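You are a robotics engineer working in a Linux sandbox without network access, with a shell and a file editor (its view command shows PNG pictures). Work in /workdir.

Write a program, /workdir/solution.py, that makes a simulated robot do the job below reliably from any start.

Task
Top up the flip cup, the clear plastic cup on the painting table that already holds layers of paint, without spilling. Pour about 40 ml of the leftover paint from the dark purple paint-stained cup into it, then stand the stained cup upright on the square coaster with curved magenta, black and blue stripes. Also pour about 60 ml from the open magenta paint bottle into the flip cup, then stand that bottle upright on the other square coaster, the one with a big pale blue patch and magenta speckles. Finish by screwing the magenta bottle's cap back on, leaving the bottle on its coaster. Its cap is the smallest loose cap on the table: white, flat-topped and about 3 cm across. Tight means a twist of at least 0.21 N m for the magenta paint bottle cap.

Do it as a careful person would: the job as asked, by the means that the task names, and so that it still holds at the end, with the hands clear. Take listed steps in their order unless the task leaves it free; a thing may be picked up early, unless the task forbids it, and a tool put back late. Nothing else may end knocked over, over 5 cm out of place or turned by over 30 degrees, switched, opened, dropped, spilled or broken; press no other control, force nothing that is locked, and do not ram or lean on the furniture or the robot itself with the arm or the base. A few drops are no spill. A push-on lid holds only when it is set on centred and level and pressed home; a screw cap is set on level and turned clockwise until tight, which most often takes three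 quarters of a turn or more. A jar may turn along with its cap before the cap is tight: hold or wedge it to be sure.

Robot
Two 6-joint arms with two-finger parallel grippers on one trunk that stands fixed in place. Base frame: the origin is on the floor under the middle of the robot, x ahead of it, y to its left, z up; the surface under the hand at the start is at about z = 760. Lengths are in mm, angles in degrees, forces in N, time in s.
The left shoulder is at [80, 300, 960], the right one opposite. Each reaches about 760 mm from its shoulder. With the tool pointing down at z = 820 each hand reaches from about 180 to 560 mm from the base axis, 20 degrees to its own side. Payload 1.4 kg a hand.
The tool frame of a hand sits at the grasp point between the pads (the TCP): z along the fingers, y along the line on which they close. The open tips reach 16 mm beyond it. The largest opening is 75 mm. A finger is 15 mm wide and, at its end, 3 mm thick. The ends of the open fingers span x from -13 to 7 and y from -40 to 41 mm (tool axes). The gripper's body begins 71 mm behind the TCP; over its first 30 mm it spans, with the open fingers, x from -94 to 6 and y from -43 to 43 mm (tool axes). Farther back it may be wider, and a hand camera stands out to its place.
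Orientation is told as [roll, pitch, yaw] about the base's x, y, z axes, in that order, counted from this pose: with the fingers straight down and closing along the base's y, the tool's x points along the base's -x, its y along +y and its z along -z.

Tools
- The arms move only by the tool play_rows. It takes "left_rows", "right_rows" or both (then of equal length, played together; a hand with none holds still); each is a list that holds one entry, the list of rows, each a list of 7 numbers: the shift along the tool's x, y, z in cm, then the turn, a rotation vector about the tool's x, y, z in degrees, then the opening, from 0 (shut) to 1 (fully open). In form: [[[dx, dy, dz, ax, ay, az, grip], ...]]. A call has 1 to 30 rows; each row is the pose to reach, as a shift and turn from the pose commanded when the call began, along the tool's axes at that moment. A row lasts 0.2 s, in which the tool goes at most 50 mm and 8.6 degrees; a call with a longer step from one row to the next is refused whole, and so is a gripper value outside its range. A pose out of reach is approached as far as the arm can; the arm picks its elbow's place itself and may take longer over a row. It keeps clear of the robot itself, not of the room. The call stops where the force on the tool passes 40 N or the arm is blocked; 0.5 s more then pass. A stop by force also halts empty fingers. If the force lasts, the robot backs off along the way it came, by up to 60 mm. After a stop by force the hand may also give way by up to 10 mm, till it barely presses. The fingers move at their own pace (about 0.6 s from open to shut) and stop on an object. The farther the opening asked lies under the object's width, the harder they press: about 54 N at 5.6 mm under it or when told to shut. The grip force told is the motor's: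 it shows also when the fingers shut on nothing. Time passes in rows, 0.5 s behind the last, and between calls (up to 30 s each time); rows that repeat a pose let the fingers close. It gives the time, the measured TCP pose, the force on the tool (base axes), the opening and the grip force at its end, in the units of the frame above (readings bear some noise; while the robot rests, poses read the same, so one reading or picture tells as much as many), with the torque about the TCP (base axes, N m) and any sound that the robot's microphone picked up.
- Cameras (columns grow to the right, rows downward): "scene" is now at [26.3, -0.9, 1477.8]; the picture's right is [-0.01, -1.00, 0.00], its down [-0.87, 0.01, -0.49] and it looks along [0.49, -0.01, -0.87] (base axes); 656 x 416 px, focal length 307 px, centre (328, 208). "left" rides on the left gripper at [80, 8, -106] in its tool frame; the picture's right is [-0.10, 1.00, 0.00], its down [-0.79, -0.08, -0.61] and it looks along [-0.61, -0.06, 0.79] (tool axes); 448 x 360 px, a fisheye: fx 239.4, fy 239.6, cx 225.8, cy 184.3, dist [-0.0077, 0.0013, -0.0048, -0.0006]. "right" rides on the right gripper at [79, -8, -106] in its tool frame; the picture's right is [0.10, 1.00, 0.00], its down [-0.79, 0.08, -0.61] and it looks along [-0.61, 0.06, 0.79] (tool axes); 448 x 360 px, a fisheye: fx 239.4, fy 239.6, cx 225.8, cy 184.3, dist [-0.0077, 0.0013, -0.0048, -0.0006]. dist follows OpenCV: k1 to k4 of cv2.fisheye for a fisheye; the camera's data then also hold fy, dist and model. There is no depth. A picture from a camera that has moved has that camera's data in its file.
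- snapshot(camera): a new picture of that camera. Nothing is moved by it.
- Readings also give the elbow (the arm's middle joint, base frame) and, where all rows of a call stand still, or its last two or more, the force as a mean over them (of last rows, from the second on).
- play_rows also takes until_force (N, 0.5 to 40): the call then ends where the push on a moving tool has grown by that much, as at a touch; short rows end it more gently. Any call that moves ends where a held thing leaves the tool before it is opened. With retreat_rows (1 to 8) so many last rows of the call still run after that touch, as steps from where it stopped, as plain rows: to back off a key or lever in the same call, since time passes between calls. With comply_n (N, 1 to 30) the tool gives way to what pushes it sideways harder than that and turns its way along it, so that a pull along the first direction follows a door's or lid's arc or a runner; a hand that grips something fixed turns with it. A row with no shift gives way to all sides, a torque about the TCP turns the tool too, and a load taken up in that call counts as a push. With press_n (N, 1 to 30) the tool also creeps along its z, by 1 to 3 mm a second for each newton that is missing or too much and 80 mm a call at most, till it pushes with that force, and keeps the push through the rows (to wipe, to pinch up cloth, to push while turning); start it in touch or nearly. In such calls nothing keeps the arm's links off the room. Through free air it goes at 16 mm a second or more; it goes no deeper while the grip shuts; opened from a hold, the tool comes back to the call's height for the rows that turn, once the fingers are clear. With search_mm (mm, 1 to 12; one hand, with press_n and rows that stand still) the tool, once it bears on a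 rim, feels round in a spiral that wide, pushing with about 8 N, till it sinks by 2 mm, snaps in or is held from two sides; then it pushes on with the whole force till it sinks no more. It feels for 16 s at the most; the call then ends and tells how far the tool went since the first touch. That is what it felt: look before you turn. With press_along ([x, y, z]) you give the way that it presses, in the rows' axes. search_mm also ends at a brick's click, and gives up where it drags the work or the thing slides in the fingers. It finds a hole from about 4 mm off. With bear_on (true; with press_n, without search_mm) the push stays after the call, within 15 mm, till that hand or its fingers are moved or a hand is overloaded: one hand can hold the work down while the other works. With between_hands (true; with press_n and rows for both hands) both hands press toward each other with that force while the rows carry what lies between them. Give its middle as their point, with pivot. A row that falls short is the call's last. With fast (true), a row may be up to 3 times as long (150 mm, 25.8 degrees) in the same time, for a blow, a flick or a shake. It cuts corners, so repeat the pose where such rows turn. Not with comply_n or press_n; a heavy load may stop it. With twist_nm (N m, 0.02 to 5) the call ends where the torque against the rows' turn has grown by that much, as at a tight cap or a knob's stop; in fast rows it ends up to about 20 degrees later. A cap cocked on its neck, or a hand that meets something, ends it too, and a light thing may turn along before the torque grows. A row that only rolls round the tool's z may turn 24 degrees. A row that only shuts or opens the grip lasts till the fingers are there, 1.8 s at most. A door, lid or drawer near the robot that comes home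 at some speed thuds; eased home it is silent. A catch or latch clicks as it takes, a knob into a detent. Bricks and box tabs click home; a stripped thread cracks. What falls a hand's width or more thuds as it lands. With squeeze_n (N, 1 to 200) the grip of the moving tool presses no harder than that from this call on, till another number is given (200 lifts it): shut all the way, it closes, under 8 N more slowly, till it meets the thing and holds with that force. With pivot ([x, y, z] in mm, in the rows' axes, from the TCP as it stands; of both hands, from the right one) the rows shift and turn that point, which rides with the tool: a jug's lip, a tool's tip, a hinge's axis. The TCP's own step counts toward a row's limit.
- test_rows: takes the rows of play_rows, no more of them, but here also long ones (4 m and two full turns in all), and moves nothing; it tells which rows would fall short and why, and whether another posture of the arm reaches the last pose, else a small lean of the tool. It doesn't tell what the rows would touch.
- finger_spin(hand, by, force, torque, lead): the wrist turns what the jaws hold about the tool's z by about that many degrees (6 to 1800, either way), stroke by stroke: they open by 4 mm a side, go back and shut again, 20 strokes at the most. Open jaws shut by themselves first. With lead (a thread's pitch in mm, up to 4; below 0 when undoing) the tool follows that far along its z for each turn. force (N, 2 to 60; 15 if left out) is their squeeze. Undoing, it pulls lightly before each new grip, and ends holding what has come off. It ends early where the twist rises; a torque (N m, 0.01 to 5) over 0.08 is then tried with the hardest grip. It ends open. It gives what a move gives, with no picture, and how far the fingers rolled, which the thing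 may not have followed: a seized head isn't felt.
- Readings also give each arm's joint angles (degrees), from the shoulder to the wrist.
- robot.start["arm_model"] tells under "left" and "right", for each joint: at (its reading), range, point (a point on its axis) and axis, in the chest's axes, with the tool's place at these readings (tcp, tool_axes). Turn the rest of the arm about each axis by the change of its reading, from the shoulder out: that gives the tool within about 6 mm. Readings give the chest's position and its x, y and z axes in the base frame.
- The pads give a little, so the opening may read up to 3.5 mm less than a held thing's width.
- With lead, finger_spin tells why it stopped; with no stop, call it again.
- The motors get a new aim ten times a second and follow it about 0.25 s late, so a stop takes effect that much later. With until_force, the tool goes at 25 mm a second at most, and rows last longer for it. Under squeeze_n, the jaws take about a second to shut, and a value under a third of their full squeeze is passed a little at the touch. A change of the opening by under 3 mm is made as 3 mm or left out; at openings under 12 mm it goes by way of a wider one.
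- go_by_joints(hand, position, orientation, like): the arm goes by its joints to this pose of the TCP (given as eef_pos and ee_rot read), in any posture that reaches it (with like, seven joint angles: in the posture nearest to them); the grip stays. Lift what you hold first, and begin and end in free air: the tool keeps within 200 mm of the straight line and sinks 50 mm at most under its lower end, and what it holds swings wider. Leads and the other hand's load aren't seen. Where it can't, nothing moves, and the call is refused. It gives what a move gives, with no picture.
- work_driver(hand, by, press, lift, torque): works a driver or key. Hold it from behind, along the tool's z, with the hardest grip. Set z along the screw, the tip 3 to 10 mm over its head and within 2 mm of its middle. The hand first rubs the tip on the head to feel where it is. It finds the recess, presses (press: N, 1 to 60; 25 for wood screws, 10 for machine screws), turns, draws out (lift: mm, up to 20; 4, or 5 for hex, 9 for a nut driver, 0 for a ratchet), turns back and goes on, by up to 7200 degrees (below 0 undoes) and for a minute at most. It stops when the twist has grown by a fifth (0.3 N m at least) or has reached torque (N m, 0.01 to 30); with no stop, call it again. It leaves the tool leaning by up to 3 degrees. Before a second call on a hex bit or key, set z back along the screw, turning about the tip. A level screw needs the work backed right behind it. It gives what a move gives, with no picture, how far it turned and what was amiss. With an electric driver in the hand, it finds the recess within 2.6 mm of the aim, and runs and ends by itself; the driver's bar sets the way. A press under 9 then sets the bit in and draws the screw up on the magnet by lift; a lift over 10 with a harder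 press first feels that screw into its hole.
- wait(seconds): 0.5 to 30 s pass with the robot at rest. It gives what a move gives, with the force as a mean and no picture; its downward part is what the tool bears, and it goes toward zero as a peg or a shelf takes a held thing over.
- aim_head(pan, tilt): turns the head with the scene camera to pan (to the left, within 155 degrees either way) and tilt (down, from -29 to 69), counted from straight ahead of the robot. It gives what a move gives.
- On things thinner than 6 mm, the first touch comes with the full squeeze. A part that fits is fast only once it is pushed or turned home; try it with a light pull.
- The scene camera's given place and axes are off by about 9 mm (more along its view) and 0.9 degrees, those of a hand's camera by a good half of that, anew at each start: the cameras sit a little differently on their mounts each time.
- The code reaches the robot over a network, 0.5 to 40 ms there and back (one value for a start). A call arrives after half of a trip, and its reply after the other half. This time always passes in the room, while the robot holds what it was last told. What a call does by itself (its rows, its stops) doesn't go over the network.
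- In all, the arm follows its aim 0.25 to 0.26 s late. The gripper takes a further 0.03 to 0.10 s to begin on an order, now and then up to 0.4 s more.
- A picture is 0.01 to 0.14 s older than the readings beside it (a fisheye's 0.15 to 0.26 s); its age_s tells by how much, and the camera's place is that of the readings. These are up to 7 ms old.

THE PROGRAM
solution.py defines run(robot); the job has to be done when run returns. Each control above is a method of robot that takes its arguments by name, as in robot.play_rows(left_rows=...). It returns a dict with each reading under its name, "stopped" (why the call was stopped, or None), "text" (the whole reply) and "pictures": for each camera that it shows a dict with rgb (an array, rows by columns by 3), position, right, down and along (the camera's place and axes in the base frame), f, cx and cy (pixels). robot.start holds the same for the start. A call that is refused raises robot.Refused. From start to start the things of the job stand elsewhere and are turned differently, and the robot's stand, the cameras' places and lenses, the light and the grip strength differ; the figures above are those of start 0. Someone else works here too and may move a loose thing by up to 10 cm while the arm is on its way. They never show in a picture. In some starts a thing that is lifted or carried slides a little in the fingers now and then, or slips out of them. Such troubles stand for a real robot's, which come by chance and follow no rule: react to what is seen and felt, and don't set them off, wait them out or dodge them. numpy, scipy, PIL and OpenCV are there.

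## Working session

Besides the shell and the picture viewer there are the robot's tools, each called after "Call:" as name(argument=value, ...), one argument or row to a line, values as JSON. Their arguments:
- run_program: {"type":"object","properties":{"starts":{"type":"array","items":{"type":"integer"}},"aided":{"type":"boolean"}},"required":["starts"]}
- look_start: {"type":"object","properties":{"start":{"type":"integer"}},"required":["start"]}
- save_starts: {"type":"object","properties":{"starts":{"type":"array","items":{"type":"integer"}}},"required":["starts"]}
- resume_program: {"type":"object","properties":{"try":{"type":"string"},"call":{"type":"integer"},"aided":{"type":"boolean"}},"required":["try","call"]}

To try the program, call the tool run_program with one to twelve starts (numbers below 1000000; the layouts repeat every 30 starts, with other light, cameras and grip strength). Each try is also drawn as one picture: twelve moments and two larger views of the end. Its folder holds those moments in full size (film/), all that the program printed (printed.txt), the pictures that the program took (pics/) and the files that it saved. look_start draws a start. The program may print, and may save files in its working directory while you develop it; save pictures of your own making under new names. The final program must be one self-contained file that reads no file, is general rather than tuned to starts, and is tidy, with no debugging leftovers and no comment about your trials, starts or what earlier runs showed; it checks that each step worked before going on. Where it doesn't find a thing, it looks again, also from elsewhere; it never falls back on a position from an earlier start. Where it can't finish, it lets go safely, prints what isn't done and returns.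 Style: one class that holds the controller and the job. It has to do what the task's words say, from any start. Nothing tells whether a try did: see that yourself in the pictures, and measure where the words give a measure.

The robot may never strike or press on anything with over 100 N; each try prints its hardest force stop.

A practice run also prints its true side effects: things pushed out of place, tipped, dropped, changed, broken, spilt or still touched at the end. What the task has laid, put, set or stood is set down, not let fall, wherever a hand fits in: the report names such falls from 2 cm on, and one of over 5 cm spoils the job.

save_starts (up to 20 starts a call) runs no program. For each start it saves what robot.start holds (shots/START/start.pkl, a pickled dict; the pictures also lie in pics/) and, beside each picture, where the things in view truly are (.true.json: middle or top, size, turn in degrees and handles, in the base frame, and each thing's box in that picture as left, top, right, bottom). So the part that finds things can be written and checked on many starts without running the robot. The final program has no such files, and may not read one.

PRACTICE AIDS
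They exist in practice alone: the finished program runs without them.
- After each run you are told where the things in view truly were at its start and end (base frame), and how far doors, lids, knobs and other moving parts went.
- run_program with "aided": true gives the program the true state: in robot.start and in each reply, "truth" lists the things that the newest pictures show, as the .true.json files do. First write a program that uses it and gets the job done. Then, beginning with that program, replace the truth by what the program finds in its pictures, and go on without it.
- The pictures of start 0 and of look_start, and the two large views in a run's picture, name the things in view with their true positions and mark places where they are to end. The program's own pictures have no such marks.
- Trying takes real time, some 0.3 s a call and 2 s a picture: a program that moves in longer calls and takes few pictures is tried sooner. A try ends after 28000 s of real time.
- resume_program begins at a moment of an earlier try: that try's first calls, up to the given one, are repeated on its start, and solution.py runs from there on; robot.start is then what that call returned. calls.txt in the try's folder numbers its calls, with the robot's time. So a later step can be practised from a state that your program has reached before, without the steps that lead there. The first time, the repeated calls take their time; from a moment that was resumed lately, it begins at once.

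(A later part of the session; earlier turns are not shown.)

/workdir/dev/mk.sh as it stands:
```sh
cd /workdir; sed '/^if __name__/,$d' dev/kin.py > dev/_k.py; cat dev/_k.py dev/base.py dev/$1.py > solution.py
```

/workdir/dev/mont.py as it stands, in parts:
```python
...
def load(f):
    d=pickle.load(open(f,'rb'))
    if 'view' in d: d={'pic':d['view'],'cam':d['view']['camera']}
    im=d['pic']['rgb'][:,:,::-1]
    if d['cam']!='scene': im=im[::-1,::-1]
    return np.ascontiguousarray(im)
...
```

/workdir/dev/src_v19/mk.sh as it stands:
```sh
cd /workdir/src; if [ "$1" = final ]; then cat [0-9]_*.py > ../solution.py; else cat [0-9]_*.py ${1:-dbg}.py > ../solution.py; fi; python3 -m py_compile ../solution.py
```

```bash
cd /workdir/dev; cat > rec.py <<'E'
import pickle
def rec(run):
    R=[]; f=open(f'/workdir/runs/{run}/record.pkl','rb')
    try:
        while 1: R.append(pickle.load(f))
    except EOFError: return R
def tr(rep,name): return next((t for t in rep.get('truth') or [] if t['name']==name),None)
E
python3 - <<'E'
from rec import *
for run,ns,name in (('020_start2',(62,104,107),'paint stained cup'),('020_start2',(162,200,220,232,239),'magenta paint bottle'),('020_start0',(169,238),'magenta paint bottle'),('020_start0',(67,114),'paint stained cup')):
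    R=rec(run)
    for n in ns: print(run,n,R[n-1][1],tr(R[n-1][3],name))
E
grep 'hold \|== \(pour\|stand\|set\)' ../runs/020_start2/log.txt | grep -v cap | cut -c1-170; grep '  pour ' ../runs/020_start2/log.txt | awk '{printf "%s%s ", $5 $6, $NF}' | cut -c1-1500
```

```text
020_start2 62 snapshot {'name': 'paint stained cup', 'centre': [580.0, -4.0, 930.0], 'size': [92.0, 89.0, 124.0], 'yaw': 125.0, 'tilt': 62, 'foot_top_z': [846.0, 1014.0]}
020_start2 104 wait {'name': 'paint stained cup', 'centre': [580.0, -7.0, 936.0], 'size': [92.0, 89.0, 124.0], 'yaw': 124.0, 'tilt': 61, 'foot_top_z': [851.0, 1021.0]}
020_start2 107 snapshot {'name': 'paint stained cup', 'centre': [580.0, -7.0, 936.0], 'size': [92.0, 89.0, 124.0], 'yaw': 124.0, 'tilt': 61, 'foot_top_z': [851.0, 1021.0]}
020_start2 162 snapshot {'name': 'magenta paint bottle', 'centre': [526.0, -162.0, 913.0], 'size': [58.0, 58.0, 170.0], 'yaw': -174.0, 'tilt': 49, 'foot_top_z': [834.0, 993.0]}
020_start2 200 snapshot {'name': 'magenta paint bottle', 'centre': [528.0, -171.0, 932.0], 'size': [58.0, 58.0, 170.0], 'yaw': -173.0, 'tilt': 86, 'foot_top_z': [897.0, 967.0]}
020_start2 220 snapshot {'name': 'magenta paint bottle', 'centre': [529.0, -171.0, 933.0], 'size': [58.0, 58.0, 170.0], 'yaw': -172.0, 'tilt': 88, 'foot_top_z': [900.0, 965.0]}
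020_start2 232 snapshot {'name': 'magenta paint bottle', 'centre': [528.0, -169.0, 935.0], 'size': [58.0, 58.0, 170.0], 'yaw': -173.0, 'tilt': 92, 'foot_top_z': [903.0, 968.0]}
020_start2 239 snapshot {'name': 'magenta paint bottle', 'centre': [526.0, -166.0, 912.0], 'size': [58.0, 58.0, 170.0], 'yaw': -175.0, 'tilt': 49, 'foot_top_z': [833.0, 991.0]}
020_start0 169 snapshot {'name': 'magenta paint bottle', 'centre': [579.0, -112.0, 922.0], 'size': [58.0, 58.0, 170.0], 'yaw': 145.0, 'tilt': 53, 'foot_top_z': [838.0, 1006.0]}
020_start0 238 snapshot {'name': 'magenta paint bottle', 'centre': [578.0, -113.0, 918.0], 'size': [58.0, 58.0, 170.0], 'yaw': 145.0, 'tilt': 53, 'foot_top_z': [835.0, 1002.0]}
020_start0 67 snapshot {'name': 'paint stained cup', 'centre': [647.0, 28.0, 927.0], 'size': [92.0, 89.0, 124.0], 'yaw': 162.0, 'tilt': 64, 'foot_top_z': [842.0, 1011.0]}
020_start0 114 snapshot {'name': 'paint stained cup', 'centre': [646.0, 23.0, 933.0], 'size': [92.0, 89.0, 124.0], 'yaw': 161.0, 'tilt': 65, 'foot_top_z': [848.0, 1017.0]}
[31 46] == pour left cup 40
[59 110]   hold cup 16 [6.8 5.6] err [ 0.6 -1.   0.2] tilt 59.7 60 w 66.0 => err [ 2.4 -0.8 -2.1] tilt 58.0 d [1.2 0.  4.7] 2.3
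[109 147] == stand_on left cup striped coaster
[119 164]   hold cup 43 [4.6 2. ] err [-0.2 -2.4 -4.1] tilt 0.4 4 w 65.6 => err [-0.2 -1.9 -1.1] tilt 4.7 d [ 5.8 -0.   1.3] 5.1
[121 166] == set_down left -87
[136 190] == pour right bottle 60
[160 228]   hold bottle 53 [7.7 4.1] err [2.2 3.3 3. ] tilt 54.3 53 w 55.4 => err [4.9 8.9 3.5] tilt 56.8 d [-4.6 -0.  -2. ] 3.3
[241 279] == stand_on right bottle pale coaster
[251 296]   hold bottle 96 [7.7 5. ] err [ 0.   2.1 16.5] tilt 0.4 11 w 55.4 => err [0.3 2.6 9.2] tilt 10.4 d [ 3.3 -0.  17.1] -10.7
[253 298] == set_down right 75
[60.57.1[62] [62.57.1[63] [64.57.[66] [66.57.[68] [68.57.[70] [70.56.9[71] [72.56.9[74] [74.57.[76] [76.56.2[78] [78.57.3[80] [80.58.8[82] [80.60.6[82] [80.61.4[82] [80.62.2[82] [80.62.9[82] [80.63.7[82] [80.63.7[82] [81.63.7[83] [82.64.1[84] [83.64.5[85] [83.65.8[61] [83.66.1[61] [83.66.[61] [55.67.8[49] [57.67.7[50] [59.67.5[52] [61.67.7[55] [63.67.6[56] [65.67.3[58] [67.67.7[60] [69.67.6[62] [71.67.7[64] [73.67.6[66] [75.67.6[68] [77.67.6[70] [79.67.3[72] [81.67.3[74] [83.67.3[76] [85.67.3[78] [87.67.7[80] [89.67.4[82] [91.67.4[84] [93.67.8[86] [95.68.1[88] [95.69.9[88] [95.71.3[88] [95.72.1[88] [95.73.3[88] [95.73.5[88] [95.74.5[88] [95.74.8[88] [95.75.5[88] [95.76.[88] [95.76.[88] [96.76.3[89] [97.76.4[90] [98.76.8[91] [99.77.7[92] [99.80.2[92] [99.81.5[49] [99.81.8[49] [99.81.8[49] 
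```

View /workdir/runs/025_start2/film.png

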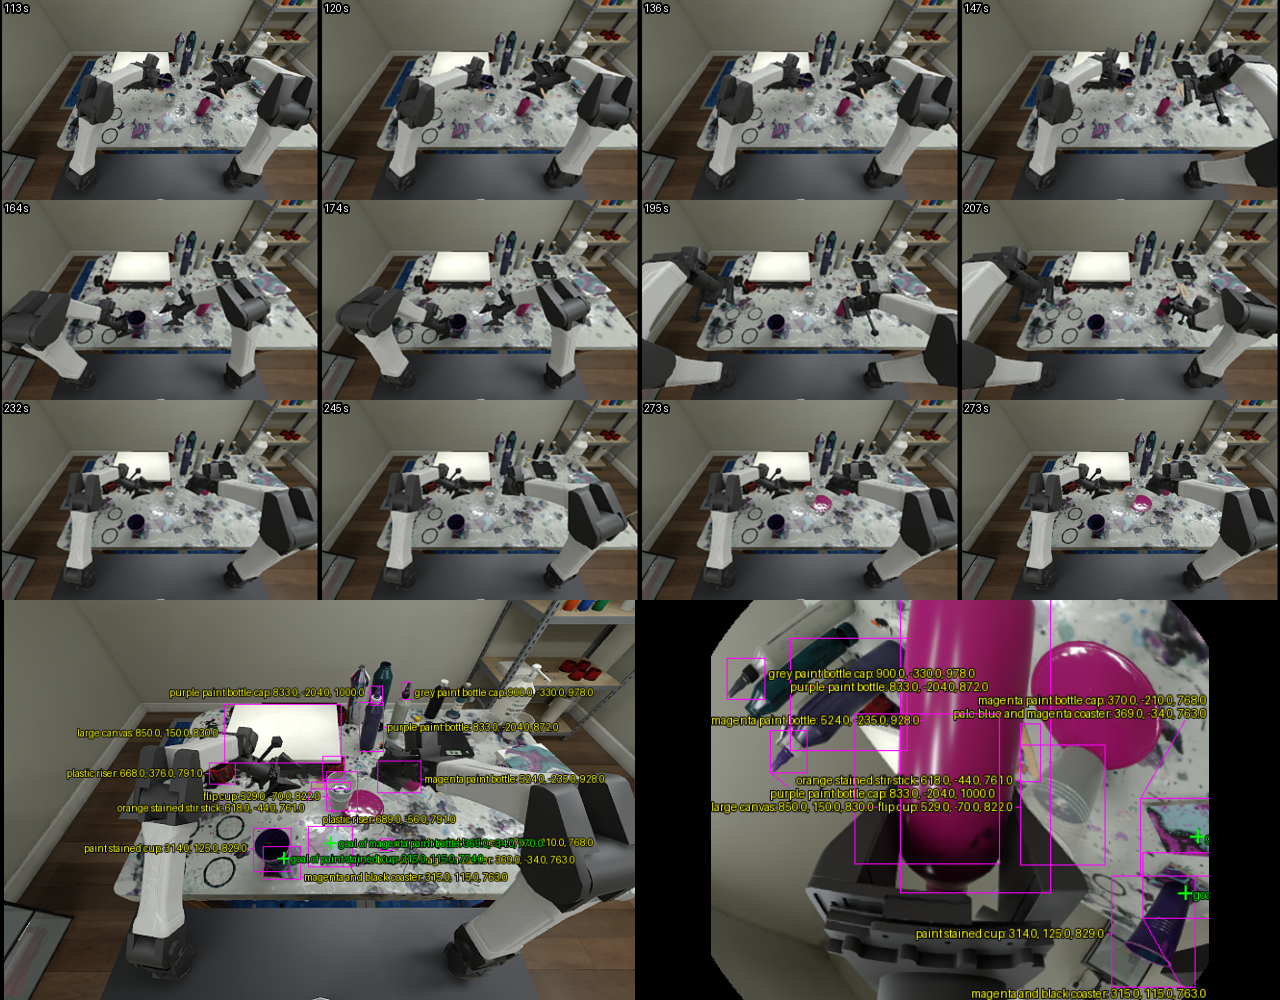

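```bash
cd /workdir && sh src/mk.sh && wc -l src/* && cat src/mk.sh && cat src/1_geometry.py
```

```text
  287 src/1_geometry.py
  265 src/2_vision.py
  400 src/3_control.py
  129 src/4_find.py
  153 src/5_handle.py
  102 src/6_pour.py
  108 src/7_cap.py
   35 src/8_job.py
   81 src/dbg.py
   15 src/dbg_body.py
   19 src/dbg_survey.py
    1 src/mk.sh
 1595 total
cd /workdir/src; if [ "$1" = final ]; then cat [0-9]_*.py > ../solution.py; else cat [0-9]_*.py dbg.py $1 > ../solution.py; fi; python3 -m py_compile ../solution.py
"""Top up the flip cup from the stained cup and the magenta bottle, then cap the bottle.

Lengths are in mm and angles in degrees.  The arms' readings are corrected by matching the
hand cameras' view of the table cloth against the scene camera's; things are found by
fitting their outlines to the pictures; the free hand watches the paint level in each pour.
"""
import itertools
import time
from types import SimpleNamespace

import cv2
import numpy as np
from scipy.spatial.transform import Rotation

TABLE = 760.0
UP = np.array([0.0, 0.0, 1.0])
SIGN = {'left': 1, 'right': -1}
OTHER = {'left': 'right', 'right': 'left'}

# The arm: base turn, shoulder, elbow, wrist pitch, wrist yaw, wrist roll.
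TOOL_DOWN = np.diag([-1.0, 1.0, -1.0])
UPPER_ARM, FOREARM, WRIST_LINK, ELBOW_ZERO = 264.0, 252.25, 73.9, 13.75
WRIST = np.array([-44.0, 0.0, -166.5])
JOINT_RANGE = np.array([[-148, 173], [-88, 118], [2, 175], [-88, 88], [2, 178], [-118, 118]])
JOINT_FRICTION = np.array([0.17, 0.66, 0.38, 0.27, 0.32, 0.3])
FINGERTIP = np.array([7.0, 38.6, 13.0])

# Calibration of one arm: joint offsets, their part that varies with posture, shift of the
# arm's base, shift and turn of the hand camera; and that of the scene camera.
OFFSET, DRIFT, SHIFT, MOUNT = slice(0, 6), slice(6, 12), slice(12, 15), slice(15, 21)
ARM_SPREAD = np.array([0.7, 0.8, 0.8, 3.5, 3.0, 3.0, 0.1, 0.12, 0.15, 0.25, 0.25, 0.25,
                       10, 10, 8, 4.5, 4.5, 4.5, 0.35, 0.35, 0.35])
SCENE_SPREAD = np.array([4.5, 4.5, 7.0, 0.5, 0.5, 0.5])
PART = {'scene': slice(0, 6), 'left': slice(6, 27), 'right': slice(27, 48)}

# Round things as (height, radius) pairs.
CUP_SHAPE = np.array([(0, 28), (63, 37.7), (80, 39.5), (119, 44), (122.5, 46)])
FLIP_SHAPE = np.array([(0, 28), (63, 37.7), (80, 39.5), (119, 44), (121.5, 47)])
BOTTLE_SHAPE = np.array([(0, 28.5), (124, 28.5), (135, 26), (145, 20), (155, 12.8), (170, 12.5)])
MOUTH_HEIGHT, MOUTH_RADIUS = BOTTLE_SHAPE[-1, 0], 11.3
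CAP_SHAPE = np.array([(0, 15.7), (15.5, 15.7), (17, 14.7)])
COASTER_SHAPE = np.array([(0, 62), (7, 62)])
SHAPES = {'cup': CUP_SHAPE, 'flip cup': FLIP_SHAPE, 'bottle': BOTTLE_SHAPE, 'cap': CAP_SHAPE,
          'striped coaster': COASTER_SHAPE, 'pale coaster': COASTER_SHAPE}

# The coasters' faces in 1 cm cells, from pale blue (0) over grey or black (2) to magenta (9).
PATTERNS = {
    'striped coaster': ('2353241111', '4443154344', '5320023320', '1123332000', '1478775201',
                        '2678888423', '2323588524', '1123258624', '0455427854', '2411425775'),
    'pale coaster': ('1137886564', '0013674674', '0101344784', '1100245686', '1000122367',
                     '2000001136', '4000100025', '3000000025', '1210000025', '2431101212')}

GOOD_MATCH = {'cup': 0.52, 'flip cup': 0.33, 'bottle': 0.48, 'mouth': 0.8, 'cap': 0.48,
              'striped coaster': 0.75, 'pale coaster': 0.75}
WORKSPACE = np.array([500.0, 20.0, TABLE]), (290, 420)

HAND_SPHERES = 27
POUR_GAP = 20
POUR_TILTS = {'cup': (60, 72, 84, 94, 104), 'bottle': (55, 70, 84, 96, 108)}
CUP_WALL = 0.7
LEVELS = np.arange(40, 115, 0.2)
USUAL_LEVEL, SKIN_HEIGHT = 58.0, 1.2
TIGHTENING_TWIST = 0.3

# How each thing is taken: pitch and roll of the tool, azimuths to choose from, the TCP's way
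# in as (back, up) from the thing's foot, the opening, the squeeze, and the width it must have.
GRASPS = {
    'cup': SimpleNamespace(pitch=42, roll=180, azimuths=range(-135, -20, 8), opening=1.0,
                           way=((70, 135), (70, 37), (1, 35)), squeeze=25, widths=(56, 71)),
    'bottle': SimpleNamespace(pitch=12, roll=0, azimuths=range(-45, 85, 8), opening=1.0,
                              way=((90, 108), (0, 105)), squeeze=30, widths=(50, 61)),
    'cap': SimpleNamespace(pitch=65, roll=0, azimuths=range(-70, 115, 8), opening=0.75,
                           way=((4, 100), (4, 46), (4, 21)), squeeze=30, widths=(26, 35))}
STEADYING_GRASPS = [
    SimpleNamespace(pitch=pitch, roll=roll, azimuths=range(-135, 30, 6), opening=1.0,
                    way=((56, height + 4), (3, height)), squeeze=35, widths=(50, 61))
    for pitch, roll, height in ((12, 180, 100), (7, 0, 100), (12, 0, 100), (20, 0, 62))]


def turn(vector):
    """Rotation matrix of a rotation vector."""
    return cv2.Rodrigues(np.radians(np.asarray(vector, float)))[0]


def turn_vector(matrix):
    return Rotation.from_matrix(matrix).as_rotvec(degrees=True)


def turn_onto(a, b):
    """The least rotation that takes direction a to direction b."""
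    axis = np.cross(a, b)
    sine = np.linalg.norm(axis)
    return turn(axis / max(sine, 1e-9) * np.degrees(np.arctan2(sine, a @ b)))


def heading(azimuth):
    return np.array([np.cos(np.radians(azimuth)), np.sin(np.radians(azimuth)), 0.0])


def ring(count):
    return np.array([heading(360 * k / count) for k in range(count)])


def attitude(azimuth, pitch, roll=0):
    """Tool axes for fingers that point along an azimuth, pitched down from the horizontal."""
    return turn([0, 0, azimuth]) @ turn([0, pitch - 90, 0]) @ TOOL_DOWN @ turn([0, 0, roll])


def skeleton(side, q):
    """The arm's joint centres from shoulder to wrist, and the tool's place and axes."""
    sign = SIGN[side]
    base = turn([0, 0, -sign * q[0]])
    upper = 90 - q[1]
    fore = upper - q[2] + ELBOW_ZERO
    pitch = q[3] + ELBOW_ZERO - fore
    slopes = np.radians([0, upper, fore, -pitch])
    links = np.c_[np.cos(slopes), np.zeros(4), np.sin(slopes)]
    links *= np.array([20, UPPER_ARM, FOREARM, WRIST_LINK])[:, None]
    joints = [60, 300 * sign, 960] + np.cumsum(links, 0) @ base.T
    axes = (base @ turn([0, pitch - 90, 0]) @ TOOL_DOWN
            @ turn([-sign * (q[4] - 90), 0, 0]) @ turn([0, 0, -sign * q[5]]))
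    return joints, joints[3] - axes @ WRIST, axes


def forward(side, q):
    return skeleton(side, q)[1:]


def inverse(side, place, axes):
    """Joint angles for a tool pose; beyond reach the elbow angle falls below its range."""
    sign = SIGN[side]
    wrist = place + axes @ WRIST - [60, 300 * sign, 960]
    azimuth = np.degrees(np.arctan2(wrist[1], wrist[0]))
    local = turn([0, 0, -azimuth]) @ axes
    z = local[:, 2]
    pitch = np.arctan2(-z[2], z[0])
    x = np.array([-np.sin(pitch), 0, -np.cos(pitch)])
    y = np.array([z[1] * x[2], z[2] * x[0] - z[0] * x[2], -z[1] * x[0]])
    roll = np.arctan2(local[:, 0] @ y, local[:, 0] @ x)
    out = np.hypot(wrist[0], wrist[1]) - 20 - WRIST_LINK * np.cos(pitch)
    high = wrist[2] + WRIST_LINK * np.sin(pitch)
    cosine = (out ** 2 + high ** 2 - UPPER_ARM ** 2 - FOREARM ** 2) / (2 * UPPER_ARM * FOREARM)
    bend = np.arccos(max(cosine, -1)) if cosine < 1 else 1 - cosine
    upper = np.arctan2(high, out) + np.arctan2(FOREARM * np.sin(bend),
                                               UPPER_ARM + FOREARM * np.cos(bend))
    q = np.degrees([0, -upper, bend, pitch + upper - bend,
                    sign * np.arcsin(np.clip(z[1], -1, 1)), -sign * roll])
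    return q + [-sign * azimuth, 90, ELBOW_ZERO, -ELBOW_ZERO, 90, 0]


def joint_margin(q):
    """Least angle that is left to a joint's stop or to the stretched elbow."""
    q = np.atleast_2d(q)
    return min((q - JOINT_RANGE[:, 0]).min(), (JOINT_RANGE[:, 1] - q).min(),
               (q[:, 2].min() - ELBOW_ZERO - 14) / 2)


def straight(start, end):
    """Closely spaced poses on the straight way from one pose to another."""
    shift, rotation = end[0] - start[0], turn_vector(start[1].T @ end[1])
    count = int(max(np.linalg.norm(shift) / 15, np.linalg.norm(rotation) / 4)) + 1
    return [(start[0] + shift * k / count, start[1] @ turn(rotation * k / count))
            for k in range(1, count + 1)]


def to_pixels(view, rays):
    """Pixels of directions given in the camera's axes."""
    if view.lens is None:
        return rays[..., :2] / np.maximum(rays[..., 2:], 1e-3) * view.focal + view.centre
    radius = np.maximum(np.hypot(rays[..., 0], rays[..., 1]), 1e-9)
    angle = np.minimum(np.arctan2(radius, rays[..., 2]), 1.5)
    scale = angle * np.polyval(view.lens, angle ** 2) / radius
    return rays[..., :2] * scale[..., None] * view.focal + view.centre


def project(view, points):
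    return to_pixels(view, (points - view.place) @ view.axes)


def to_rays(view, pixels):
    """Directions of pixels, in the camera's axes."""
    flat = (pixels - view.centre) / view.focal
    if view.lens is None:
        return np.concatenate([flat, np.ones_like(flat[..., :1])], -1)
    radius = np.maximum(np.linalg.norm(flat, axis=-1, keepdims=True), 1e-9)
    angle = radius
    for _ in range(4):
        angle = radius / np.polyval(view.lens, angle ** 2)
    return np.concatenate([flat * np.sin(angle) / radius, np.cos(angle)], -1)


def on_table(view, pixels):
    rays = to_rays(view, pixels) @ view.axes.T
    return view.place + rays * (TABLE - view.place[2]) / np.minimum(rays[..., 2:], -1e-3)


def sample(image, pixels, smoothing=cv2.INTER_LINEAR):
    """Values of an image at an array of pixels; zero outside."""
    grid = np.clip(pixels, -9, 999).astype(np.float32).reshape(-1, 2)
    padded = np.zeros((-(-len(grid) // 512) * 512, 2), np.float32)
    padded[:len(grid)] = grid
    values = cv2.remap(image, padded.reshape(-1, 512, 2), None, smoothing)
    return values.reshape(len(padded), -1)[:len(grid)].reshape(pixels.shape[:-1] + image.shape[2:])


def hide(mask, view, points):
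    """Clear the part of a mask that a convex body covers."""
    points = points[(points - view.place) @ view.axes[:, 2] > 5]
    if len(points) > 2:
        hull = cv2.convexHull(np.clip(project(view, points), -999, 1999).astype(np.int32))
        cv2.fillConvexPoly(mask, hull, 0)


def blur(image, sigma):
    return cv2.GaussianBlur(image, (0, 0), sigma)


def texture(rgb):
    """Band-passed half-size picture that does not depend on exposure."""
    small = cv2.resize(rgb, None, fx=0.5, fy=0.5, interpolation=cv2.INTER_AREA)
    small = np.log(small.astype(np.float32) + 20)
    return blur(small, 0.7) - blur(small, 4)


def match_cloth(view, scene, search, half=9):
    """Pairs of pixels that show the same spot of the table in a hand's and the scene view."""
    height, width = view.rgb.shape[:2]
    grid = np.dstack(np.meshgrid(np.arange(width), np.arange(height))).astype(float)
    spots = on_table(view, grid)
    pixels = project(scene, spots)
    usable = (sample(scene.cloth, pixels) > 0.5) & (view.open > 0.5)
    usable &= np.linalg.norm(spots - view.place, axis=-1) < 7 * (view.place[2] - TABLE)
    seen = texture(view.rgb)
    expected = texture(sample(scene.rgb, pixels, cv2.INTER_CUBIC))
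    expected = cv2.copyMakeBorder(expected, *[search] * 4, cv2.BORDER_CONSTANT, value=0)
    pairs = []
    for y, x in itertools.product(range(half, height // 2 - half, half - 1),
                                  range(half, width // 2 - half, half - 1)):
        patch = seen[y - half:y + half + 1, x - half:x + half + 1]
        if usable[2 * (y - half):2 * (y + half), 2 * (x - half):2 * (x + half)].mean() < 0.7:
            continue
        around = expected[y - half:y + half + 1 + 2 * search, x - half:x + half + 1 + 2 * search]
        likeness = cv2.matchTemplate(around, patch, cv2.TM_CCOEFF_NORMED)
        _, best, _, (i, j) = cv2.minMaxLoc(likeness)
        if best < 0.6 or patch.std() < 0.015 or not (0 < i < 2 * search and 0 < j < 2 * search):
            continue
        n = likeness[j - 1:j + 2, i - 1:i + 2].astype(float)
        mixed = (n[0, 2] + n[2, 0] - n[0, 0] - n[2, 2]) / 4
        bend = np.array([[2 * best - n[1, 0] - n[1, 2], mixed],
                         [mixed, 2 * best - n[0, 1] - n[2, 1]]])
        if np.linalg.eigvalsh(bend)[0] > 0.015:
            peak = np.linalg.solve(bend, [n[1, 2] - n[1, 0], n[2, 1] - n[0, 1]]) / 2
            pairs.append([x, y, *(peak + [x + i - search, y + j - search])])
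    pairs = 2 * np.reshape(pairs, (-1, 4)) + 0.5
    return pairs[:, :2], project(scene, on_table(view, pairs[:, 2:]))


def arm_spheres(side, joints, place, axes, width):
    """Spheres (centre, radius) that cover the hand, its camera and the arm."""
    half = width / 2
    hand = [(x, sign * (half + y), z, radius) for sign in (-1, 1) for x, y, z, radius in (
        (-3, 1, 7, 8), (-6, 3, -14, 11), (-28, 2, -18, 8), (-6, 10, -44, 14),
        (-42, 8, -42, 13), (-76, 5, -56, 11))]
    hand += [(x, y, -86, 17) for x in (-78, -44, -10) for y in (-28, 0, 28)]
    hand += [(-44, 0, z, 35) for z in (-122, -152, -180)]
    hand += [(28, 0, -100, 9), (52, 0, -103, 9), (80, 8 * SIGN[side], -106, 22)]
    hand = np.array(hand, float)
    hand[:, :3] = place + hand[:, :3] @ axes.T
    links = [np.c_[np.linspace(joints[k], joints[k + 1], count), np.full(count, radius)]
             for k, count, radius in ((0, 4, 48), (1, 7, 42), (2, 3, 38))]
    return np.vstack([hand] + links)


def skin(shape):
    """Points all over a round thing, in its own axes."""
    heights = np.unique(np.r_[shape[:, 0], np.arange(0, shape[-1, 0], 16)])
    return np.vstack([ring(15) * np.interp(z, *shape.T) + z * UP for z in heights])


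def distance_to(shape, points):
    """Distance of points from an upright round thing at the origin; negative inside."""
    radius = np.maximum(np.interp(points[..., 2] - 8, *shape.T),
                        np.interp(points[..., 2] + 8, *shape.T))
    aside, above = np.hypot(points[..., 0], points[..., 1]) - radius, points[..., 2] - shape[-1, 0]
    return (np.hypot(np.maximum(aside, 0), np.maximum(above, 0))
            + np.minimum(np.maximum(aside, above), 0))
```

```bash
cd /workdir && cat src/2_vision.py
```

```text
def edge_field(view, sigma):
    """Strength and doubled direction of the colour edges in a view."""
    if sigma not in view.edges:
        image = np.log(view.rgb.astype(np.float32) + 25)
        grey = image.mean(-1, keepdims=True)
        image = blur(grey + 1.5 * blur(image - grey, 0.6), 0.6 * sigma)
        dx, dy = (cv2.Sobel(image, cv2.CV_32F, a, 1 - a, scale=0.125) for a in (1, 0))
        field = np.dstack([(dx * dx - dy * dy).sum(-1), 2 * (dx * dy).sum(-1)])
        energy = np.linalg.norm(field, axis=-1, keepdims=True)
        floor = 1.5 * np.median(energy)
        if sigma < 1:
            field = field / (energy + floor) ** 0.75 / (8 * floor) ** 0.25
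        else:
            field = field / (energy + floor)
        view.edges[sigma] = blur(field, 0.8 * sigma)
    return view.edges[sigma]


def edge_match(view, sigma, points, directions):
    """How clearly a view shows edges that run through these points along these directions."""
    pixels = project(view, points)
    x, y = np.moveaxis(project(view, points + directions) - pixels, -1, 0)
    normals = np.dstack([y * y - x * x, -2 * x * y]) / (x * x + y * y + 1e-9)[..., None]
    return (sample(edge_field(view, sigma), pixels) * normals).sum(-1)


def outline(shape, eyes):
    """Points, directions and weights of a round thing's outline as seen from several places."""
    height = shape[-1, 0]
    reach = np.hypot(eyes[:, :1], eyes[:, 1:2])
    levels = (np.arange(12) + 0.5) / 12 * height if height > 30 else np.array([5.0, 11.0])
    radii = np.interp(levels, *shape.T)
    slopes = (np.interp(levels + 2, *shape.T) - np.interp(levels - 2, *shape.T)) / 4
    cosines = (radii + slopes * (eyes[:, 2:] - levels)) / reach
    sides = np.arccos(np.clip(cosines, -1, 1))
    rim = np.linspace(-np.pi, np.pi, 24 if shape[-1, 1] > 13 else 8, endpoint=False)
    foot = np.linspace(-1.1, 1.1, 7)
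    rings = np.r_[rim, foot]
    angles = np.c_[sides, -sides, np.tile(rings, (len(eyes), 1))]
    angles += np.arctan2(eyes[:, 1:2], eyes[:, :1])
    outward = np.dstack([np.cos(angles), np.sin(angles), np.zeros_like(angles)])
    radii = np.r_[radii, radii, np.full(len(rim), shape[-1, 1]), np.full(len(foot), shape[0, 1])]
    levels = np.r_[levels, levels, np.full(len(rim), height), np.zeros(len(foot))]
    points = outward * radii[:, None] + levels[:, None] * UP
    directions = outward[..., [1, 0, 2]] * [-1, 1, 0]
    count = 2 * len(slopes)
    directions[:, :count] = outward[:, :count] * np.r_[slopes, slopes][:, None] + UP
    seen = np.abs(cosines) < 0.93
    weights = np.c_[seen, seen, (eyes[:, 2:] > height) | (np.abs(rim) < 1.3),
                    np.repeat(seen[:, :1], len(foot), 1)]
    return points, directions, weights


def paint_map(view, name):
    """How much each pixel has the colour of the bottle or of the stained cup."""
    red, green, blue = np.moveaxis(blur(view.rgb.astype(np.float32), 0.8), -1, 0)
    total = red + green + blue + 30
    if name != 'cup':
        tint = np.minimum(np.minimum(red - green, 2 * (red - blue)), 3 * (blue - green)) / total
        return np.clip(tint * 12 - 0.6, 0, 1)
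    dark = np.clip((0.55 - green / np.percentile(green, 70)) * 5, 0, 1)
    return dark * np.clip((blue - red) / total * 10 + 0.6, 0, 1)


def likeness(name, view, feet, axes, mask, sigma):
    """Match and visible share of a round thing at each of many poses in one view."""
    shape = SHAPES[name]
    height, radius = shape[-1]
    eyes = np.einsum('ni,nij->nj', view.place - feet, axes)
    toward = eyes[:, None] * [1, 1, 0] / np.hypot(eyes[:, :1], eyes[:, 1:2])[..., None]
    circle = ring(24)[None]

    def turned(local):
        return local @ axes.transpose(0, 2, 1)

    def pixels_of(local):
        return project(view, feet[:, None] + turned(local))

    def mean_of(values, pixels, weights=1, slack=1):
        visible = weights * sample(mask, pixels)
        return (values * visible).sum(1) / (visible.sum(1) + slack)

    def edges_along(points, directions, weights=1):
        edges = edge_match(view, sigma, feet[:, None] + turned(points), turned(directions))
        return mean_of(edges, pixels_of(points), weights, 4)

    def across(*offsets):
        levels = np.linspace(0.1, 0.9, 6)[:, None] * height
        return pixels_of(np.concatenate(
            [np.cross(UP, toward) * (share * np.interp(levels, *shape.T) + extra) + levels * UP
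             for share, extra in offsets], 1))

    points, directions, weights = outline(shape, eyes)
    match = edges_along(points, directions, weights)
    grey = np.log(blur(view.rgb.mean(-1, dtype=np.float32), 0.6 * sigma) + 15)
    if name == 'cap' and feet[0, 2] < TABLE + 30:
        middle, inner, outer = (sample(grey, pixels_of(circle * r + height * UP))
                                for r in (7, 12.5, 18.5))
        side = sample(grey, pixels_of(points[:, -7:] + 8 * UP))
        uneven = np.c_[middle, inner].std(1, keepdims=True)
        step = (inner - outer) / (0.03 + 2 * uneven)
        step = np.maximum(np.tanh(step), 0.4 * np.tanh(-step)).mean(1)
        shaded = np.tanh((middle.mean(1, keepdims=True) - side) / (0.06 + 2 * uneven)).mean(1)
        match = np.sqrt(np.maximum(match, 0) * step * (0.6 + 0.4 * shaded))
    elif name == 'flip cup':
        paint = circle * (np.interp(view.level, *shape.T) - CUP_WALL) + view.level * UP
        rim, wall = pixels_of(circle * radius + height * UP), across((-0.6, 0), (0.6, 0))
        outward = rim - rim.mean(1, keepdims=True)
        outward *= (1.5 + sigma) / (np.linalg.norm(outward, axis=-1, keepdims=True) + 1e-9)
        ridge = 2 * sample(grey, rim) - sample(grey, rim + outward) - sample(grey, rim - outward)
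        dark = np.clip((np.percentile(grey, 70) - 0.7 - sample(grey, wall)) * 5, 0, 1)
        match = (0.6 * match + 0.25 * edges_along(paint, np.cross(UP, circle))
                 + 0.2 * mean_of(np.tanh(10 * ridge), rim) - 0.4 * mean_of(dark, wall))
    elif name != 'cap':
        painted = paint_map(view, name)
        inside, outside = across((-0.7, 0), (0, 0), (0.7, 0)), across((-1, -14), (1, 14))
        match = (0.6 * match + 0.4 * mean_of(sample(painted, inside), inside)
                 - 0.24 * mean_of(sample(painted, outside), outside))
    return match, (weights * sample(mask, pixels_of(points))).sum(1) / weights.sum(1)


def joint_likeness(name, views, masks, feet, axes, sigma):
    """The match over all views, each counted by how much of the thing it shows."""
    total, weight = 0, 0
    for view, mask in zip(views, masks):
        match, share = likeness(name, view, feet, axes, mask, sigma)
        share = np.clip(2 * share - 0.4, 0, 1)
        total, weight = total + match * share, weight + share
    return total / np.maximum(weight, 0.7)


def upright(count):
    return np.broadcast_to(np.eye(3), (count, 3, 3))


def grid_around(centre, reach, step):
    x, y = (np.arange(-r, r + step / 2, step) for r in np.broadcast_to(reach, 2))
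    return centre + np.dstack([*np.meshgrid(x, y, indexing='ij'), np.zeros((len(x), len(y)))])


def search_round(name, views, masks, centre, reach, taken=()):
    """Best foot point of an upright round thing near a centre, and its match."""
    feet = grid_around(centre, reach, 3 if name == 'cap' else 5).reshape(-1, 3)
    for foot, radius in taken:
        free = np.linalg.norm((feet - foot)[:, :2], axis=1) > radius
        feet = feet[free] if free.any() else feet
    match = np.concatenate([joint_likeness(name, views, masks, part, upright(len(part)), 1.6)
                            for part in np.array_split(feet, len(feet) // 3000 + 1)])
    results = []
    for _ in range(3):
        foot = feet[match.argmax()]
        match[np.linalg.norm(feet - foot, axis=1) < 20] = -1
        for step, sigma in ((1.5, 1.0), (0.7, 0.7), (0.25, 0.7)):
            near = grid_around(foot, 3 * step, step).reshape(-1, 3)
            foot = near[joint_likeness(name, views, masks, near, upright(len(near)), sigma).argmax()]
        results.append((foot, joint_likeness(name, views, masks, foot[None], upright(1), 1.0)[0]))
    return max(results, key=lambda result: result[1])


def search_coaster(name, views, masks, centre, reach):
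    """Best middle of a coaster near a centre by its pattern of magenta, and its match."""
    step, half = 3, 24
    spots = grid_around(centre, np.add(reach, step * half), step)
    total, weight = 0, 1e-3
    for view, mask in zip(views, masks):
        redness = blur(view.rgb[..., 0].astype(np.float32) - view.rgb[..., 1], 1)
        pixels = project(view, spots + COASTER_SHAPE[-1, 0] * UP)
        values, visible = sample(redness, pixels), sample(mask, pixels)
        if visible.max() > 0.5:
            total = total + (values - np.median(values[visible > 0.5])) * visible
            weight = weight + visible
    if np.isscalar(total):
        return centre, 0.0
    top_view = blur((total / weight).astype(np.float32), 0.8)
    pattern = np.pad(np.array([list(row) for row in PATTERNS[name]], np.float32) - 2, 1)
    cells = grid_around(np.zeros(3), step * half, step)
    match = np.max([
        cv2.matchTemplate(top_view, sample(pattern, (cells @ turn([0, 0, yaw]))[..., 1::-1] / 9.8 + 5.5),
                          cv2.TM_CCOEFF_NORMED) for yaw in range(0, 360, 6)], 0)
    match *= cv2.blur((weight > 0.5).astype(np.float32), (33, 33))[half:-half, half:-half] > 0.5
    row, column = np.unravel_index(match.argmax(), match.shape)
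    return spots[row + half, column + half], float(match.max())


def search_mouth(view, centre):
    """Best middle of the bottle's mouth near a centre at that height, and its match."""
    circle, painted = ring(36)[None], paint_map(view, 'bottle')
    for reach, step, sigma in ((16, 0.8, 1.0), (1.5, 0.15, 0.7)):
        centres = grid_around(centre, reach, step).reshape(-1, 1, 3)
        match = edge_match(view, sigma, centres + MOUTH_RADIUS * circle, np.cross(UP, circle)).mean(1)
        match *= sample(painted, project(view, centres + 0.75 * MOUTH_RADIUS * circle)).mean(1)
        centre = centres[match.argmax(), 0]
    return centre, match.max()


def fit_pose(name, views, masks, pivot, foot, axes, spread):
    """Best pose of a round thing near a guess, its match and that of the guess.

    The rows of spread are the likely shifts and turns about the pivot.
    """
    random = np.random.default_rng(0)
    mean, scatter = np.zeros(len(spread)), np.eye(len(spread))
    for sigma in (3.0, 3.0, 1.6, 1.6, 1.0, 1.0, 0.7, 0.7, 0.7):
        trials = random.multivariate_normal(mean, scatter, 500)
        trials[0] = mean
        changes = trials @ spread
        rotations = Rotation.from_rotvec(changes[:, 3:], degrees=True).as_matrix()
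        feet = pivot + changes[:, :3] + rotations @ (foot - pivot)
        match = joint_likeness(name, views, masks, feet, rotations @ axes, sigma)
        best = trials[np.argsort(0.004 * (trials ** 2).sum(1) - match)[:40]]
        mean, scatter = best.mean(0), 1.5 * np.cov(best.T) + 1e-4 * np.eye(len(spread))
    feet, axes = np.array([feet[0], foot]), np.array([rotations[0] @ axes, axes])
    return feet[0], axes[0], *joint_likeness(name, views, masks, feet, axes, 1.0)


def volume_below(level):
    """Millilitres that the flip cup holds up to a height."""
    heights = np.linspace(0, level, 200)
    return np.pi * np.mean((np.interp(heights, *FLIP_SHAPE.T) - CUP_WALL) ** 2) * level / 1000


def make_gauge(view, foot):
    """Pixels of the flip cup's far inner wall by height and angle, and of its surroundings."""
    away = np.degrees(np.arctan2(*(foot - view.place)[1::-1]))
    arc = np.array([heading(away + angle) for angle in np.linspace(-60, 60, 49)])
    radii = np.interp(LEVELS, *FLIP_SHAPE.T) - CUP_WALL
    points = radii[:, None, None] * arc + LEVELS[:, None, None] * UP
    rays = view.place - foot - points
    at_rim = points + rays * (FLIP_SHAPE[-1, 0] - points[..., 2:]) / rays[..., 2:]
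    around = np.zeros(view.open.shape, np.uint8)
    cv2.circle(around, tuple(project(view, foot + 30 * UP).astype(int).tolist()), 75, 1, -1)
    hide(around, view, foot + np.vstack([ring(16) * 40 + z * UP for z in (50, 150)]))
    return SimpleNamespace(
        wall=project(view, foot + points), showing=np.hypot(at_rim[..., 0], at_rim[..., 1]) < 41,
        around=np.argwhere(around * view.open > 0.5)[:, ::-1].astype(float),
        first=detail(view.rgb), creep=np.zeros(2))


def detail(rgb):
    grey = np.log(rgb.mean(-1, dtype=np.float32) + 20)
    return blur(grey, 1) - blur(grey, 4)


def track_creep(gauge, view):
    """Follow the slow creep of the resting camera by the flip cup's surroundings."""
    now, first = detail(view.rgb), sample(gauge.first, gauge.around)
    slope = np.c_[tuple(sample(part, gauge.around) for part in np.gradient(gauge.first)[::-1])]
    for tolerance in np.geomspace(0.05, 0.012, 10):
        error = first - sample(now, gauge.around + gauge.creep)
        weighted = slope.T / (1 + (error / tolerance) ** 2) ** 2
        gauge.creep += np.linalg.solve(weighted @ slope + 1e-6 * np.eye(2), weighted @ error)


def paint_level(gauge, view, lowest, highest):
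    """Height at which the far wall changes from paint to bare plastic, and its contrast."""
    track_creep(gauge, view)
    grey = sample(view.rgb[..., :2].mean(-1, dtype=np.float32), gauge.wall + gauge.creep)
    step = 10
    contrast = np.zeros_like(grey)
    contrast[step:-step] = (grey[2 * step:] - grey[:-2 * step]) * gauge.showing[:-2 * step]
    contrast = blur(contrast, 2).clip(0).sum(1) / (gauge.showing.sum(1) + 6) / np.median(grey[-100:])
    contrast[(LEVELS < lowest) | (LEVELS > highest)] = 0
    peak = (contrast - 0.7 * contrast.max()).clip(0) * (np.abs(LEVELS - LEVELS[contrast.argmax()]) < 4)
    return (peak @ LEVELS + 1e-9 * lowest) / (peak.sum() + 1e-9), contrast.max()
```

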